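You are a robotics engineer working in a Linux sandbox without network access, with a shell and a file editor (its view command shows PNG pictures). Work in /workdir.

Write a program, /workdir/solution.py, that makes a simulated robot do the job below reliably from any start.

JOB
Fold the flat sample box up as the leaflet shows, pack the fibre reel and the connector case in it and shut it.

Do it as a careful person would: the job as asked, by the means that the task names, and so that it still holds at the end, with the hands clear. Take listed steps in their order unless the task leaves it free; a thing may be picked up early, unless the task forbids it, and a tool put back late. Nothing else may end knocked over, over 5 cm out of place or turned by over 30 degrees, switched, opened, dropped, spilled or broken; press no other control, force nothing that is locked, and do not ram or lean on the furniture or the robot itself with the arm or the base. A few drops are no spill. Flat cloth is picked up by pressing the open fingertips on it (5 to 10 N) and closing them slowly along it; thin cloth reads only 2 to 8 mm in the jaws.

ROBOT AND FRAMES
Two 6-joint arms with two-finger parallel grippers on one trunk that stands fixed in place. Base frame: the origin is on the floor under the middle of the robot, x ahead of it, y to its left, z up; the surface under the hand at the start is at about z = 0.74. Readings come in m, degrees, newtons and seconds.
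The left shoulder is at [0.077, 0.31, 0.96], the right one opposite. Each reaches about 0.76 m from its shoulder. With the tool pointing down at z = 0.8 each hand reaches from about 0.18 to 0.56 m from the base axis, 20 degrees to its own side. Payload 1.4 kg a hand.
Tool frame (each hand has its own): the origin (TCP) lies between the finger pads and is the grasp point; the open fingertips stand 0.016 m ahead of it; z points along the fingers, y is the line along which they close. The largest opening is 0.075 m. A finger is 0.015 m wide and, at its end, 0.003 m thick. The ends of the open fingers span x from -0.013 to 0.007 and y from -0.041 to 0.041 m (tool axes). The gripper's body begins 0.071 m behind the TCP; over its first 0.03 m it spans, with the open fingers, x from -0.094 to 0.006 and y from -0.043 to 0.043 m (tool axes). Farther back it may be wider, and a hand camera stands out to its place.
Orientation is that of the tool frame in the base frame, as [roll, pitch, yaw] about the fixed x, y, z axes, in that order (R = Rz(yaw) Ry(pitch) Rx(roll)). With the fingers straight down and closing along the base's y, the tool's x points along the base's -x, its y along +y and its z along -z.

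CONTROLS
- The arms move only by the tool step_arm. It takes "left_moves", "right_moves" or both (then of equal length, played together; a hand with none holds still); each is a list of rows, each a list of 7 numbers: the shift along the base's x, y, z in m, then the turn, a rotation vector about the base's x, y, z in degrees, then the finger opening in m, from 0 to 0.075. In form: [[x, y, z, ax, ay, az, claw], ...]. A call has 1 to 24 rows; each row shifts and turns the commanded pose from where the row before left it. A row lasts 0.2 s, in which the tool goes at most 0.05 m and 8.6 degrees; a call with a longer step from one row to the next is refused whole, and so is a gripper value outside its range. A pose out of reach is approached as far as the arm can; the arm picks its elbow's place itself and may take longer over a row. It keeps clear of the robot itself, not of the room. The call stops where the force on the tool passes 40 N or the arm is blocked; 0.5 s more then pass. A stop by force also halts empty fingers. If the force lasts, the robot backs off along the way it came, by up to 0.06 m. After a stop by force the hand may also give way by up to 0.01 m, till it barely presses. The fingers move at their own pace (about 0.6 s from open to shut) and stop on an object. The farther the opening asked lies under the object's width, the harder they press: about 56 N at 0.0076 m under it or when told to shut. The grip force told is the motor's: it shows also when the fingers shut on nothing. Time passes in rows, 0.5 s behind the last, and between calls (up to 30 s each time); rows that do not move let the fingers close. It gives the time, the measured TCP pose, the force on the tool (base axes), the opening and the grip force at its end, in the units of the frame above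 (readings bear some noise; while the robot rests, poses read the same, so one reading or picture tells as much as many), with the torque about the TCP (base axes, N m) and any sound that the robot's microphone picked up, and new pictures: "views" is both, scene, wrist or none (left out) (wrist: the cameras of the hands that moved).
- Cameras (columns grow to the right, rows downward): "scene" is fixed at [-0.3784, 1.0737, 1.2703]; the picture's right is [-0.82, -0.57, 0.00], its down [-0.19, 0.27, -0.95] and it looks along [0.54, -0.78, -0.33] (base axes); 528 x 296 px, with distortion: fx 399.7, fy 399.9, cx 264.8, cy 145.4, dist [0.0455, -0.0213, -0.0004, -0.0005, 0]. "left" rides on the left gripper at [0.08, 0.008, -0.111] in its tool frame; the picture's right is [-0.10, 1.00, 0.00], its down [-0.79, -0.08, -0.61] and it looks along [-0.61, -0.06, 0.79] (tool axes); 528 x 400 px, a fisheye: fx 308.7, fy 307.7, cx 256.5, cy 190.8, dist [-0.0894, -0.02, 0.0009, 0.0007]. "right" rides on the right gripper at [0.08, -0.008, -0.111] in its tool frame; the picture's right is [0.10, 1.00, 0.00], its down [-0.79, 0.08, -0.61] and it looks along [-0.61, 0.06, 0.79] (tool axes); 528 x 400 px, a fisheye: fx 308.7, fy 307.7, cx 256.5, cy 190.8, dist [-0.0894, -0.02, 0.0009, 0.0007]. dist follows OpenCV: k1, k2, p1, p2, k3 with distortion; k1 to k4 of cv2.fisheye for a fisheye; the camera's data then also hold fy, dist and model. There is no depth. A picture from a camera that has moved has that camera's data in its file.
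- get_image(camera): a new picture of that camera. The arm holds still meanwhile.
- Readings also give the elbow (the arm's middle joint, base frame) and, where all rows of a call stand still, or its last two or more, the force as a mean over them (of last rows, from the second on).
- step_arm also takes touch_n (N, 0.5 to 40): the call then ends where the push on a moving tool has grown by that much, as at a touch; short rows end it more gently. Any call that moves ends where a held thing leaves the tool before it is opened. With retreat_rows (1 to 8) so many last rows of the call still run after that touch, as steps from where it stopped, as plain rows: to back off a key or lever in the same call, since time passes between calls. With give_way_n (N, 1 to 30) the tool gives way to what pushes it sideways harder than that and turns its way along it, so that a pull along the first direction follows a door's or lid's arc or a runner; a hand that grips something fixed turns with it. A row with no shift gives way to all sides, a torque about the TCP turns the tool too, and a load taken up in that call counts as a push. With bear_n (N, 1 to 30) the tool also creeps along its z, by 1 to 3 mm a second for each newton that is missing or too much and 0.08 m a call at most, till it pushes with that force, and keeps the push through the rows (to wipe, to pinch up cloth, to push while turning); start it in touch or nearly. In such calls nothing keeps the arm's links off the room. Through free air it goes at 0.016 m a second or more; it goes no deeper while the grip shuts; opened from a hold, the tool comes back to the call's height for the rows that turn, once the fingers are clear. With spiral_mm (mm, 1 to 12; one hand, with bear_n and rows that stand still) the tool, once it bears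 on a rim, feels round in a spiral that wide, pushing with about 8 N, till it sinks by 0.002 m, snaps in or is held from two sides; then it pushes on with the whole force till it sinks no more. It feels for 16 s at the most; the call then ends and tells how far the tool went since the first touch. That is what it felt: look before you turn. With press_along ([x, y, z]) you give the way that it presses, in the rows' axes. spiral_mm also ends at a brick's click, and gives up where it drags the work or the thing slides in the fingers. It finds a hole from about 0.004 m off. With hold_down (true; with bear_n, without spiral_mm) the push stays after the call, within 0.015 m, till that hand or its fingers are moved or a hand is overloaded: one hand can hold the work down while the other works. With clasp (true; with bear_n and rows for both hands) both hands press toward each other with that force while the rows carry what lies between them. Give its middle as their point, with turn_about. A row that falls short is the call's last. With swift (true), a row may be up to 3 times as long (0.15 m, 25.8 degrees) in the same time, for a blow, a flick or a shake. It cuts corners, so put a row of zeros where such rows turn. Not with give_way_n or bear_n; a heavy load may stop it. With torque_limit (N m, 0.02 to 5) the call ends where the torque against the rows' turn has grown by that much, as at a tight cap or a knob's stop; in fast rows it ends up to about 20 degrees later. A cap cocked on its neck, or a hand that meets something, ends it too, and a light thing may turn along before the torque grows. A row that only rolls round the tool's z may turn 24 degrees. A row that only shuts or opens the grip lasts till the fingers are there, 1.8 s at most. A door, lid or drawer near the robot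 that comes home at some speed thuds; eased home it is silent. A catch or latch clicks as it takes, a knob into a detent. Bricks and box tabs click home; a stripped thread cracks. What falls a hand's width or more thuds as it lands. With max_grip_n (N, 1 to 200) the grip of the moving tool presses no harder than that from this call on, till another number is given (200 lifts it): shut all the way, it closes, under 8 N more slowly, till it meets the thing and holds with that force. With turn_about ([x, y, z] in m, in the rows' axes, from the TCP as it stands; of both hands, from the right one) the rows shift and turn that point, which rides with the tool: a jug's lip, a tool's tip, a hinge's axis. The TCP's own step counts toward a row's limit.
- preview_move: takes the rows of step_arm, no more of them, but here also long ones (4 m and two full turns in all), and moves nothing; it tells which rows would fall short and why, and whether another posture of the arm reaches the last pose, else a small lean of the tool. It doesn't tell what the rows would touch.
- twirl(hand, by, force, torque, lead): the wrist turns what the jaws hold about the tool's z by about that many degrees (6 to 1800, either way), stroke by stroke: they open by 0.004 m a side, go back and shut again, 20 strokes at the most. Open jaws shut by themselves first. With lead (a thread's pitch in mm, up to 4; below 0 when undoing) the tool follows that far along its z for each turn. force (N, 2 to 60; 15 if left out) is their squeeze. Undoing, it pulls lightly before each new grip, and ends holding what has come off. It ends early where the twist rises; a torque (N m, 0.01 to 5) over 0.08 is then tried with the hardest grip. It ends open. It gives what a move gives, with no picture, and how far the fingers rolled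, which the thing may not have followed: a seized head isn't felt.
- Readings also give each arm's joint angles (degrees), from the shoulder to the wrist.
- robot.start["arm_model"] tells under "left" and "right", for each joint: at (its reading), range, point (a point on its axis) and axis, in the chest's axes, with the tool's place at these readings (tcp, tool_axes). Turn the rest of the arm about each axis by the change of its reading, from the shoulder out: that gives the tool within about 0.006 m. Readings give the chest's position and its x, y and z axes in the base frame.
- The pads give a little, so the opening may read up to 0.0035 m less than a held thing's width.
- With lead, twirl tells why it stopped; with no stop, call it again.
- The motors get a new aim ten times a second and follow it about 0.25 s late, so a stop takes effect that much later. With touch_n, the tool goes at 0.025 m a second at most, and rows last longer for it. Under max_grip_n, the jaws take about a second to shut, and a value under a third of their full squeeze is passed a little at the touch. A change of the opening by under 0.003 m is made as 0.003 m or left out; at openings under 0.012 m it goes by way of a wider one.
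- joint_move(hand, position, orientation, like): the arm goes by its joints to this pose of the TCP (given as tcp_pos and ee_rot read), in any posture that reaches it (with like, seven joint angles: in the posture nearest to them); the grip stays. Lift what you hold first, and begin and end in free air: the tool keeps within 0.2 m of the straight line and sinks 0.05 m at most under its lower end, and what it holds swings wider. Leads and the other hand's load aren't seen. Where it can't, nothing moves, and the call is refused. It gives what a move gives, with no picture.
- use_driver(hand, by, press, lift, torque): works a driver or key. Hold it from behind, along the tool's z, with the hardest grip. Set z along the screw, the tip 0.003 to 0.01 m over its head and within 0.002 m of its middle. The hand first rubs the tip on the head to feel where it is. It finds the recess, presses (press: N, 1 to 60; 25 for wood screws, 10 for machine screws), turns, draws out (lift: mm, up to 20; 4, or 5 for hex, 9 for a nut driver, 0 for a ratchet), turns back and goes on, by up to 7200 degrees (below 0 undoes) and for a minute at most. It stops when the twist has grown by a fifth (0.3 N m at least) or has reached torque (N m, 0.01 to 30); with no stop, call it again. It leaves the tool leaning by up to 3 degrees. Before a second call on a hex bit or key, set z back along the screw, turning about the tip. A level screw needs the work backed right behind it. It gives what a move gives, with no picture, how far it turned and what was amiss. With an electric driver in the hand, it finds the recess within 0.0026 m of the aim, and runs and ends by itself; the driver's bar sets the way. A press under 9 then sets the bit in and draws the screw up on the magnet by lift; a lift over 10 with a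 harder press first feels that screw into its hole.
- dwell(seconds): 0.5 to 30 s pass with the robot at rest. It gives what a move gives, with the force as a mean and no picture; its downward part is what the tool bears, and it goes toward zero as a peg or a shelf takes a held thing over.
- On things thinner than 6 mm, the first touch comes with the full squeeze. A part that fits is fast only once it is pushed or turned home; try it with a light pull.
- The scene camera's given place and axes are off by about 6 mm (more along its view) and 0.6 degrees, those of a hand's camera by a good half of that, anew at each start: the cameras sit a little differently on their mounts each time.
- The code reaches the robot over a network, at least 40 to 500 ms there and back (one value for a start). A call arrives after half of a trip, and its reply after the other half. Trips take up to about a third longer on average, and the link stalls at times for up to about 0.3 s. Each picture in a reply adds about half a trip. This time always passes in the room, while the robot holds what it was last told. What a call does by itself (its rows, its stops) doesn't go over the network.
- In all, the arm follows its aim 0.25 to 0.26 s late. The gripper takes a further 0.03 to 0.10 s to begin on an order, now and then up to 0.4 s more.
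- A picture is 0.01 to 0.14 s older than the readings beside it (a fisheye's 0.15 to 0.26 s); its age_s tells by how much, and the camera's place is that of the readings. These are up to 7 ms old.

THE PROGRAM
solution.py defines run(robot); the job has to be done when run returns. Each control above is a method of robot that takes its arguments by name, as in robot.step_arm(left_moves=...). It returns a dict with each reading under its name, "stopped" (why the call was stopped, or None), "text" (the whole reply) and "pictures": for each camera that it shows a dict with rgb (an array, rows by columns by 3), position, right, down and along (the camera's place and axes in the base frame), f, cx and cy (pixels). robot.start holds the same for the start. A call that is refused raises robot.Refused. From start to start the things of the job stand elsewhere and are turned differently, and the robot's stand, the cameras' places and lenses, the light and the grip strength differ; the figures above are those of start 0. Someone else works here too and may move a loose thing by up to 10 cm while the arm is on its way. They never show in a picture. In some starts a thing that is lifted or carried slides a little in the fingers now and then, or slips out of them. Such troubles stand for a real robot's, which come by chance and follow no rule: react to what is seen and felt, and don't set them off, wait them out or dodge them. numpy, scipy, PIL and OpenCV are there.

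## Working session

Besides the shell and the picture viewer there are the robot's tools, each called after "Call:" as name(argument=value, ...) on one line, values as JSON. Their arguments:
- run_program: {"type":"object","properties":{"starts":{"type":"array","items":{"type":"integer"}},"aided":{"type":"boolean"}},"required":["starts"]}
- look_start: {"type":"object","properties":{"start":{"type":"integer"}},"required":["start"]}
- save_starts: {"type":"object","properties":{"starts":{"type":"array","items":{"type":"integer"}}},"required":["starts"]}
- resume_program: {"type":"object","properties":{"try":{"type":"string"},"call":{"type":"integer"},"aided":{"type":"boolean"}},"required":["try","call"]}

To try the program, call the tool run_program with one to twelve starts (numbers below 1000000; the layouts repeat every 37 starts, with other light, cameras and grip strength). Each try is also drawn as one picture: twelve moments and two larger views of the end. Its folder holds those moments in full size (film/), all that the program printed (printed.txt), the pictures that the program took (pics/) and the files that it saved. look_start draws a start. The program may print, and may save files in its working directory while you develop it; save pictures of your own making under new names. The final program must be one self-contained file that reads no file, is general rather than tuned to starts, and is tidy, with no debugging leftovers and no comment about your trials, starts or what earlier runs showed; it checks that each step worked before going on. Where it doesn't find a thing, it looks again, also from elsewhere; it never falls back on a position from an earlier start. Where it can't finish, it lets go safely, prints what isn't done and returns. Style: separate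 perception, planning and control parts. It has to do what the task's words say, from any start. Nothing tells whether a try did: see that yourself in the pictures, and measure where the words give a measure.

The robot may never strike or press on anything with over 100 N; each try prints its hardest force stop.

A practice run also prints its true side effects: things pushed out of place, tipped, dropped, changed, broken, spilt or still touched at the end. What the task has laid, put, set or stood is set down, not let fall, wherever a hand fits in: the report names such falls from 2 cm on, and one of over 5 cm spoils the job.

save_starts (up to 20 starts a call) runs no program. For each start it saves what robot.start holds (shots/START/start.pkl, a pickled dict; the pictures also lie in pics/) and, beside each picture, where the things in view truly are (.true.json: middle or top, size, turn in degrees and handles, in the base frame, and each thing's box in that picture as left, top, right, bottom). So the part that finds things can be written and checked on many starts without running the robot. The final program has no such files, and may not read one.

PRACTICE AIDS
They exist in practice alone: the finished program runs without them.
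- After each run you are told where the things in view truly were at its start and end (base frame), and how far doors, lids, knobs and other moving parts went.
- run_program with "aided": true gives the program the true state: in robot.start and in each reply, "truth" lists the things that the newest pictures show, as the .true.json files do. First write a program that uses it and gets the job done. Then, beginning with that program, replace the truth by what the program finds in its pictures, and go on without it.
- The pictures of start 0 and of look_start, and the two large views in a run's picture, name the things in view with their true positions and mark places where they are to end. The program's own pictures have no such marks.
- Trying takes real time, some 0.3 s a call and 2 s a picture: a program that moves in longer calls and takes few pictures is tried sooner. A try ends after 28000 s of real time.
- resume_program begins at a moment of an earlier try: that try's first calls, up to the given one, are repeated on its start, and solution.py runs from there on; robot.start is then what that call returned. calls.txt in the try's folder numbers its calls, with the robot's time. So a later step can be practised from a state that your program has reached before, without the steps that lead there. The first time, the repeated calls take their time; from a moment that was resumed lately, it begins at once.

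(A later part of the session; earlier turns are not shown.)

View /tmp/ends.png

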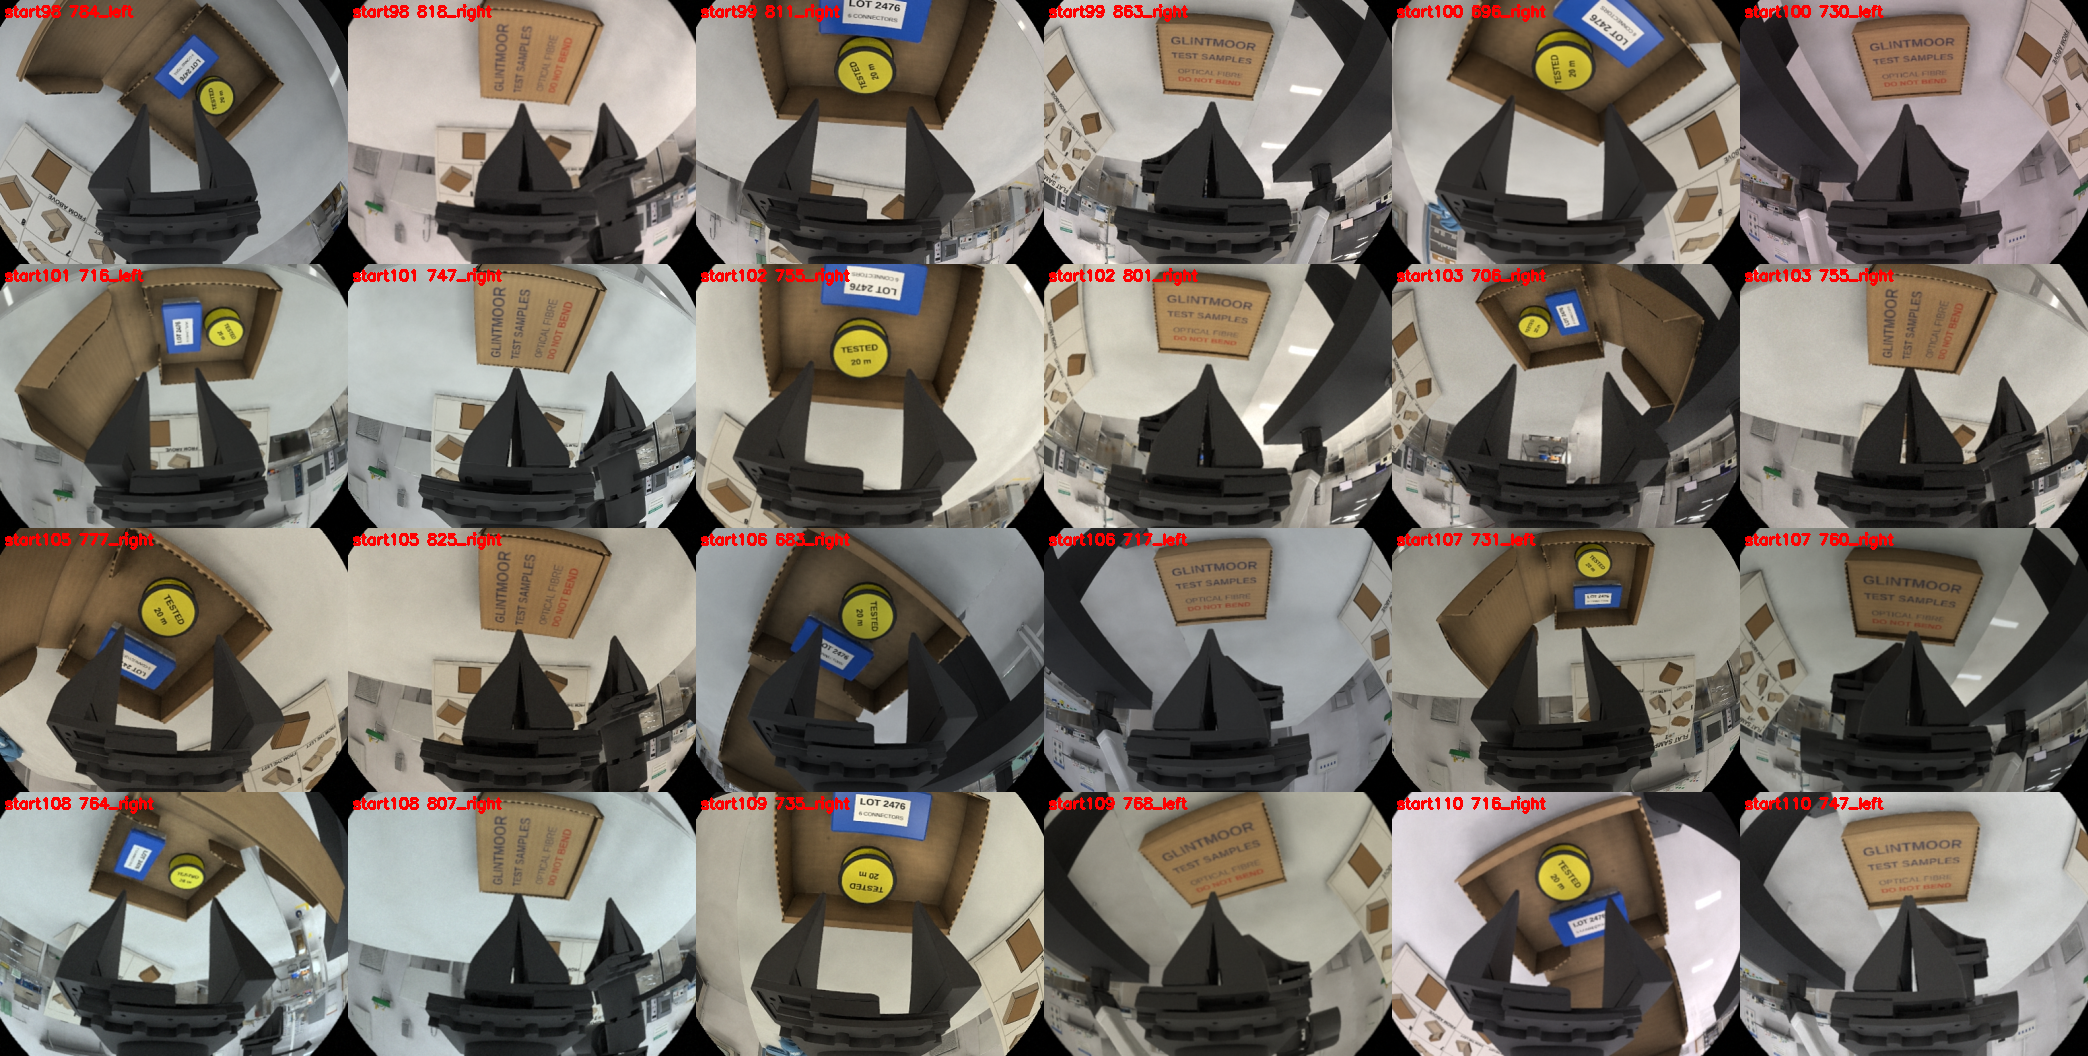

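```bash
cd /workdir && for d in runs/100_start* runs/101_start*; do echo "== $d: $(tr '\n' '|' < $d/printed.txt | cut -c1-400)"; done; ls runs/101_start98; python3 dev/lint.py; grep -nE "open\(|truth|pickle|np\.load|imread|imwrite|TODO|debug" solution.py | head
```

```text
== runs/100_start75: The box is folded, packed and shut.|
== runs/100_start78: The box is folded, packed and shut.|
== runs/100_start80: The box is folded, packed and shut.|
== runs/100_start82: The box is folded, packed and shut.|
== runs/100_start85: The box is folded, packed and shut.|
== runs/100_start87: The box is folded, packed and shut.|
== runs/100_start89: Trouble in looking round: the left hand has no free way.|The box is folded, packed and shut.|
== runs/100_start90: The box is folded, packed and shut.|
== runs/100_start91: The box is folded, packed and shut.|
== runs/100_start94: The box is folded, packed and shut.|
== runs/100_start96: The box is folded, packed and shut.|
== runs/100_start97: The box is folded, packed and shut.|
== runs/101_start100: The box is folded, packed and shut.|
== runs/101_start101: The box is folded, packed and shut.|
== runs/101_start102: The box is folded, packed and shut.|
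== runs/101_start103: The box is folded, packed and shut.|
== runs/101_start105: The box is folded, packed and shut.|
== runs/101_start106: The box is folded, packed and shut.|
== runs/101_start107: The box is folded, packed and shut.|
== runs/101_start108: The box is folded, packed and shut.|
== runs/101_start109: The box is folded, packed and shut.|
== runs/101_start110: The box is folded, packed and shut.|
== runs/101_start98: Trouble in creasing a wing: the wing cannot be lifted.|The box is folded, packed and shut.|
== runs/101_start99: The box is folded, packed and shut.|
calls.txt
film
film.png
pics
printed.txt
solution.py
unused var rotation angle 1699
unused var pushing up 1906
unused var pinch present 2153
unused var pinch levers 2156
unused var level present 2194
unused var raise_back name 2212
unused var shut name 2217
unused var shut present 2217
unused var square present 2309
unused var pack present 2388
unused attrs []
['print(f"Trouble in {title}: {trouble}.")', 'print("Not done: " + ", ".join(title for title, _ in steps) + "." if steps else "The box is folded, packed and shut.")']
```

```bash
cd /workdir && head -60 solution.py && echo ... && tail -130 solution.py
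```

```text
"""Fold the flat sample box, pack the fibre reel and the connector case, and shut the lid.

Parts: geometry, models of the arm and of the box, perception, calibration, control,
planning, and the job itself. Lengths are in metres, poses are 4x4 matrices.
"""
import math
import re
from contextlib import contextmanager, suppress
from copy import copy
from functools import partial, reduce
from itertools import product

import cv2
import numpy as np
from scipy.ndimage import map_coordinates, maximum_filter1d
from scipy.optimize import least_squares
from scipy.spatial import ConvexHull
from scipy.spatial.distance import cdist
from scipy.spatial.transform import Rotation

HANDS = ("left", "right")
TABLE_Z = 0.74
UP = np.array([0.0, 0.0, 1.0])
IDENTITY = np.eye(4)
inv = np.linalg.inv
norm = np.linalg.norm


class Trouble(Exception):
    """A step of the job could not be done."""


# ---------------------------------------------------------------------------
# Geometry
# ---------------------------------------------------------------------------

def turn(axis, angle):
    """Rotation matrix about a unit axis, angle in radians."""
    x, y, z = map(float, axis)
    c, s = math.cos(angle), math.sin(angle)
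    t = 1 - c
    return np.array([[t * x * x + c, t * x * y - s * z, t * x * z + s * y],
                     [t * x * y + s * z, t * y * y + c, t * y * z - s * x],
                     [t * x * z - s * y, t * y * z + s * x, t * z * z + c]])


def cross(a, b):
    return np.array([a[1] * b[2] - a[2] * b[1], a[2] * b[0] - a[0] * b[2], a[0] * b[1] - a[1] * b[0]])


def rx(degrees):
    return turn((1, 0, 0), math.radians(degrees))


def ry(degrees):
    return turn((0, 1, 0), math.radians(degrees))


def rz(degrees):
    return turn((0, 0, 1), math.radians(degrees))
...
            self.position([(self.tactics.raise_back, "back"), (self.tactics.shut, "back")], (0, 0.06))
            stroke = self.ready(self.tactics.raise_back, "back")
            reached = self.worker.raise_back(stroke)
            self.worker.release_back(stroke)
            self.lookout.observe({"back": 38, "lid": 32} if reached > 80 else {"back": 20, "lid": 50})
            if reached > 80 and self.box.angle("back") > 20:
                return
            for ear in BACK_EARS:
                self.lookout.observe({ear: 80})
        self.insist(self.box.angle("back") > 20, "the back wall does not stay up")

    def shut(self):
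        """Shut the lid, with the wings and the flap inside, and see that it stays down."""
        for _ in range(4):
            self.position([(self.tactics.shut, "back")], (0, 0.03))
            plan = self.planned(self.tactics.shut, "back")
            self.worker.let_go()
            self.worker.shut(plan.stroke, plan.horn, plan.hold, self.box.angle("flap"))
            self.rig.robot.dwell(seconds=5)
            self.lookout.observe({"lid": 92, "back": 88, "flap": 87})
            if self.box.angle("back") + self.box.angle("lid") > 172:
                return
        raise Trouble("the lid does not stay down")

    def transfer(self, item, arrived, targets, remedy):
        """Bring an item to one of the places that a function gives. It is looked at from just above before and after."""
        worker, remedied = self.worker, False
        worker.let_go()
        for again in range(8):
            if arrived(item):
                return
            plan = self.tactics.transfer(self.box, item, targets(item))
            move, expected = plan.stroke, item.pose
            if plan.worth < (-0.05 if remedied else -0.005) or move is None:
                remedied = True
                remedy(item)
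                continue
            worker.retire(other(move.hand))
            worker.go(move.hand, move.goal(item.pose, OPEN, 0.055))
            if self.lookout.check(item, move.hand) and norm(to_vector(inv(expected) @ item.pose) * (1, 1, 1, 0.1, 0.1, 0.1)) < 0.02:
                worker.transfer(move, partial(self.lookout.seat, move), 0.004 + 0.001 * again)
                self.lookout.check(item, move.hand)
        self.insist(arrived(item), f"the {item.name} cannot be carried")

    def draw_near(self, item):
        """Slide an item that cannot be taken toward the robot."""
        drag = self.tactics.draw_near(item)
        if drag is None:
            raise Trouble(f"the {item.name} is out of reach")
        self.worker.drag(drag)
        item.pose = frame(drag.path[-1] - drag.path[0]) @ item.pose
        self.lookout.locate(item)

    def put_aside(self):
        """Find the items and clear the middle of the table of them."""
        planner, pictures = self.planner, self.lookout.pictures
        plain, first = plan_view(pictures, "plain", (0.4, -0.42), 0.25, 0.005, TABLE_Z)
        plain = cv2.blur(plain, (25, 25))
        for name in Item.SIZES:
            item = Item(name, on_table(0.45, -0.2, 0))
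            self.lookout.locate(item, pictures * (name not in planner.items))
            planner.items[name] = item

        def places(item):
            nearest = max(0.28, planner.room.edge[0, 3] + 0.055)
            spots = [np.array([nearest + x, y, TABLE_Z]) for x in np.arange(0, 0.22, 0.035) for y in (-0.405, -0.435, -0.465, -0.5)]
            others = [each.pose[:3, 3] for each in planner.items.values() if each is not item]
            spots = [spot for spot in spots if all(norm(place - spot) > 0.09 for place in others)]
            liked = nearest + 0.105 * (item.name == "case")
            costs = [0.05 * (1 - plain[tuple(((spot[:2] - first) / 0.005).astype(int))]) + 0.05 * abs(spot[1] + 0.435)
                     + 0.05 * abs(spot[0] - liked) for spot in spots]
            turns = (0, 1, 2, 3) if item.name == "case" else np.arange(0, 4, 0.5)
            return [(on_table(*spots[i][:2], np.pi / 2 * quarters), costs[i] - min(costs))
                    for i in np.argsort(costs)[:5] for quarters in turns]

        for item in sorted(planner.items.values(), key=lambda item: norm(item.pose[:2, 3] - (0.3, -0.4))):
            self.transfer(item, lambda item: item.pose[1, 3] < -0.385, places, self.draw_near)

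    def pack(self):
        """Lay the case along one wall of the box and the reel beside it, and see that they are in."""
        planner = self.planner
        for name, item in sorted(planner.items.items()):
            for _ in range(3):
                self.transfer(item, lambda item: item.lies_in(self.box), lambda item: self.tactics.places_in(self.box, item),
                              lambda item: self.position([(self.tactics.pack, each) for each in planner.items], (0, 0)))
                self.lookout.observe(name="floor")
                if item.lies_in(self.box):
                    break
            self.insist(item.lies_in(self.box), f"the {name} does not get into the box")
            planner.packed[name] = Item(name, inv(self.box.pose) @ planner.items.pop(name).pose)

    def steps(self):
        """The steps of the job, each with its title."""
        steps = [("looking round", self.lookout.survey), ("clearing the table", self.put_aside),
                 ("loosening the lid", partial(self.lid_ajar, 22))]
        steps += [("raising a side", self.fold_side)] * 2
        steps += [(f"tucking in a {kind(ear)}", partial(self.tuck_ear, ear)) for ear in FRONT_EARS + BACK_EARS]
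        steps += [("rolling the front wall", self.roll_front), ("pressing its tabs home", self.level_front)]
        steps += [("creasing a wing", partial(self.fold_tuck, wing, 87, 105, 172, 2)) for wing in WINGS]
        steps += [("creasing the flap", partial(self.fold_tuck, "flap", 55, 75, 128))]
        return steps + [("raising the back wall", self.raise_back), ("packing", self.pack), ("shutting the lid", self.shut)]

    def attempt(self, title, step):
        """Do a step; after trouble, let go, look again and start it over. Tells whether it is done."""
        self.planner.tried.clear()
        for again in range(3):
            try:
                if again:
                    self.worker.withdraw()
                    if step != self.lookout.survey:
                        self.lookout.observe({name: self.box.angle(name) for name in self.at_work})
                step()
                return True
            except Exception as trouble:
                print(f"Trouble in {title}: {trouble}.")
        return False

    def run(self):
        steps = self.steps()
        try:
            while steps and self.attempt(*steps[0]):
                steps.pop(0)
        finally:
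            with suppress(Exception):
                self.worker.withdraw()
            print("Not done: " + ", ".join(title for title, _ in steps) + "." if steps else "The box is folded, packed and shut.")


def run(robot):
    Job(robot).run()
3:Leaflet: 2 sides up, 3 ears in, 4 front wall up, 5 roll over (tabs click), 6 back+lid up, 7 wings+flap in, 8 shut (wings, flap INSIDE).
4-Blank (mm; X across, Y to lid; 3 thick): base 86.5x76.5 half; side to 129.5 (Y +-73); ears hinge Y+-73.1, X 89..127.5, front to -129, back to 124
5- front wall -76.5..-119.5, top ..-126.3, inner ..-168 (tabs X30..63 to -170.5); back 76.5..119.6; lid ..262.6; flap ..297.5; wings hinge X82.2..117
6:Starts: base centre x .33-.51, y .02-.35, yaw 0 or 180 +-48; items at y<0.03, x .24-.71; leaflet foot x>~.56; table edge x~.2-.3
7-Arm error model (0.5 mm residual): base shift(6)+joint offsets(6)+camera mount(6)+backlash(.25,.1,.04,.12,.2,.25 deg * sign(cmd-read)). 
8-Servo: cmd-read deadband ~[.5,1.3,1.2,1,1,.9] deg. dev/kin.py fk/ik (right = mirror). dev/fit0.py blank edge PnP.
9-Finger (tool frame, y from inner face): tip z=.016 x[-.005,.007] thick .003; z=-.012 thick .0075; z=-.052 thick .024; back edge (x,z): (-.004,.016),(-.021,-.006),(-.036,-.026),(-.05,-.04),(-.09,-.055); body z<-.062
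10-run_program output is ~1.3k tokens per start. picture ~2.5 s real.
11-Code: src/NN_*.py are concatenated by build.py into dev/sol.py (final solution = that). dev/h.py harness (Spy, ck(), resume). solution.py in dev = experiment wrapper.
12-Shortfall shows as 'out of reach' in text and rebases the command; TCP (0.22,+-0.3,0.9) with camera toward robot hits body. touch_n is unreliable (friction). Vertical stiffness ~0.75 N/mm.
--
--
53:093: pinch SHORT .022/tilt 29, off_leaflet, tried-penalty, flap FF lower; final.py builds final/solution.py (note stripped)
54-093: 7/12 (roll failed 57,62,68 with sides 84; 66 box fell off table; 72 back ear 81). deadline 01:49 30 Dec
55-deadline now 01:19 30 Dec
56-ctx 07:20: fixes A-G implemented (Halt class, guards, sweep 165/6s, pinch clearance, tracker latched/unseen)
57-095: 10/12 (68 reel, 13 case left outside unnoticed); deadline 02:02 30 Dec
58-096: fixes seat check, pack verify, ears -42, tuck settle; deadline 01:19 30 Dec
59:096: 11/12 (18: no pose for 2nd side, leaflet near)
60-097: FIRST unaided batch with final/solution.py (flip fix in sight)
61-097: 12/12 by report (74,76,77,79,81,83,84,86,88,92,93,95), no Trouble lines; force stops 40N in 74,79,88,95
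62-097 verified by dev/ends.py 97: all 12 have items in + lid shut. TARGET MET with old/bk/src_097 (solution.py = final). Remaining: optional extra batches / rim 80->90
63-099: pressing latched rim with 22 N (tip across wall) -> 89/90/89 and stays. adding step level_front (110 batch to revalidate)
64-100: unaided batch 75,78,80,82,85,87,89,90,91,94,96,97 with level_front (src_100)
65-100: 12/12 by report, rim 86-90; 40N stops in 75,87,90; 89 'left hand has no free way' in survey (recovered). final = old/bk/solution_100.py
```

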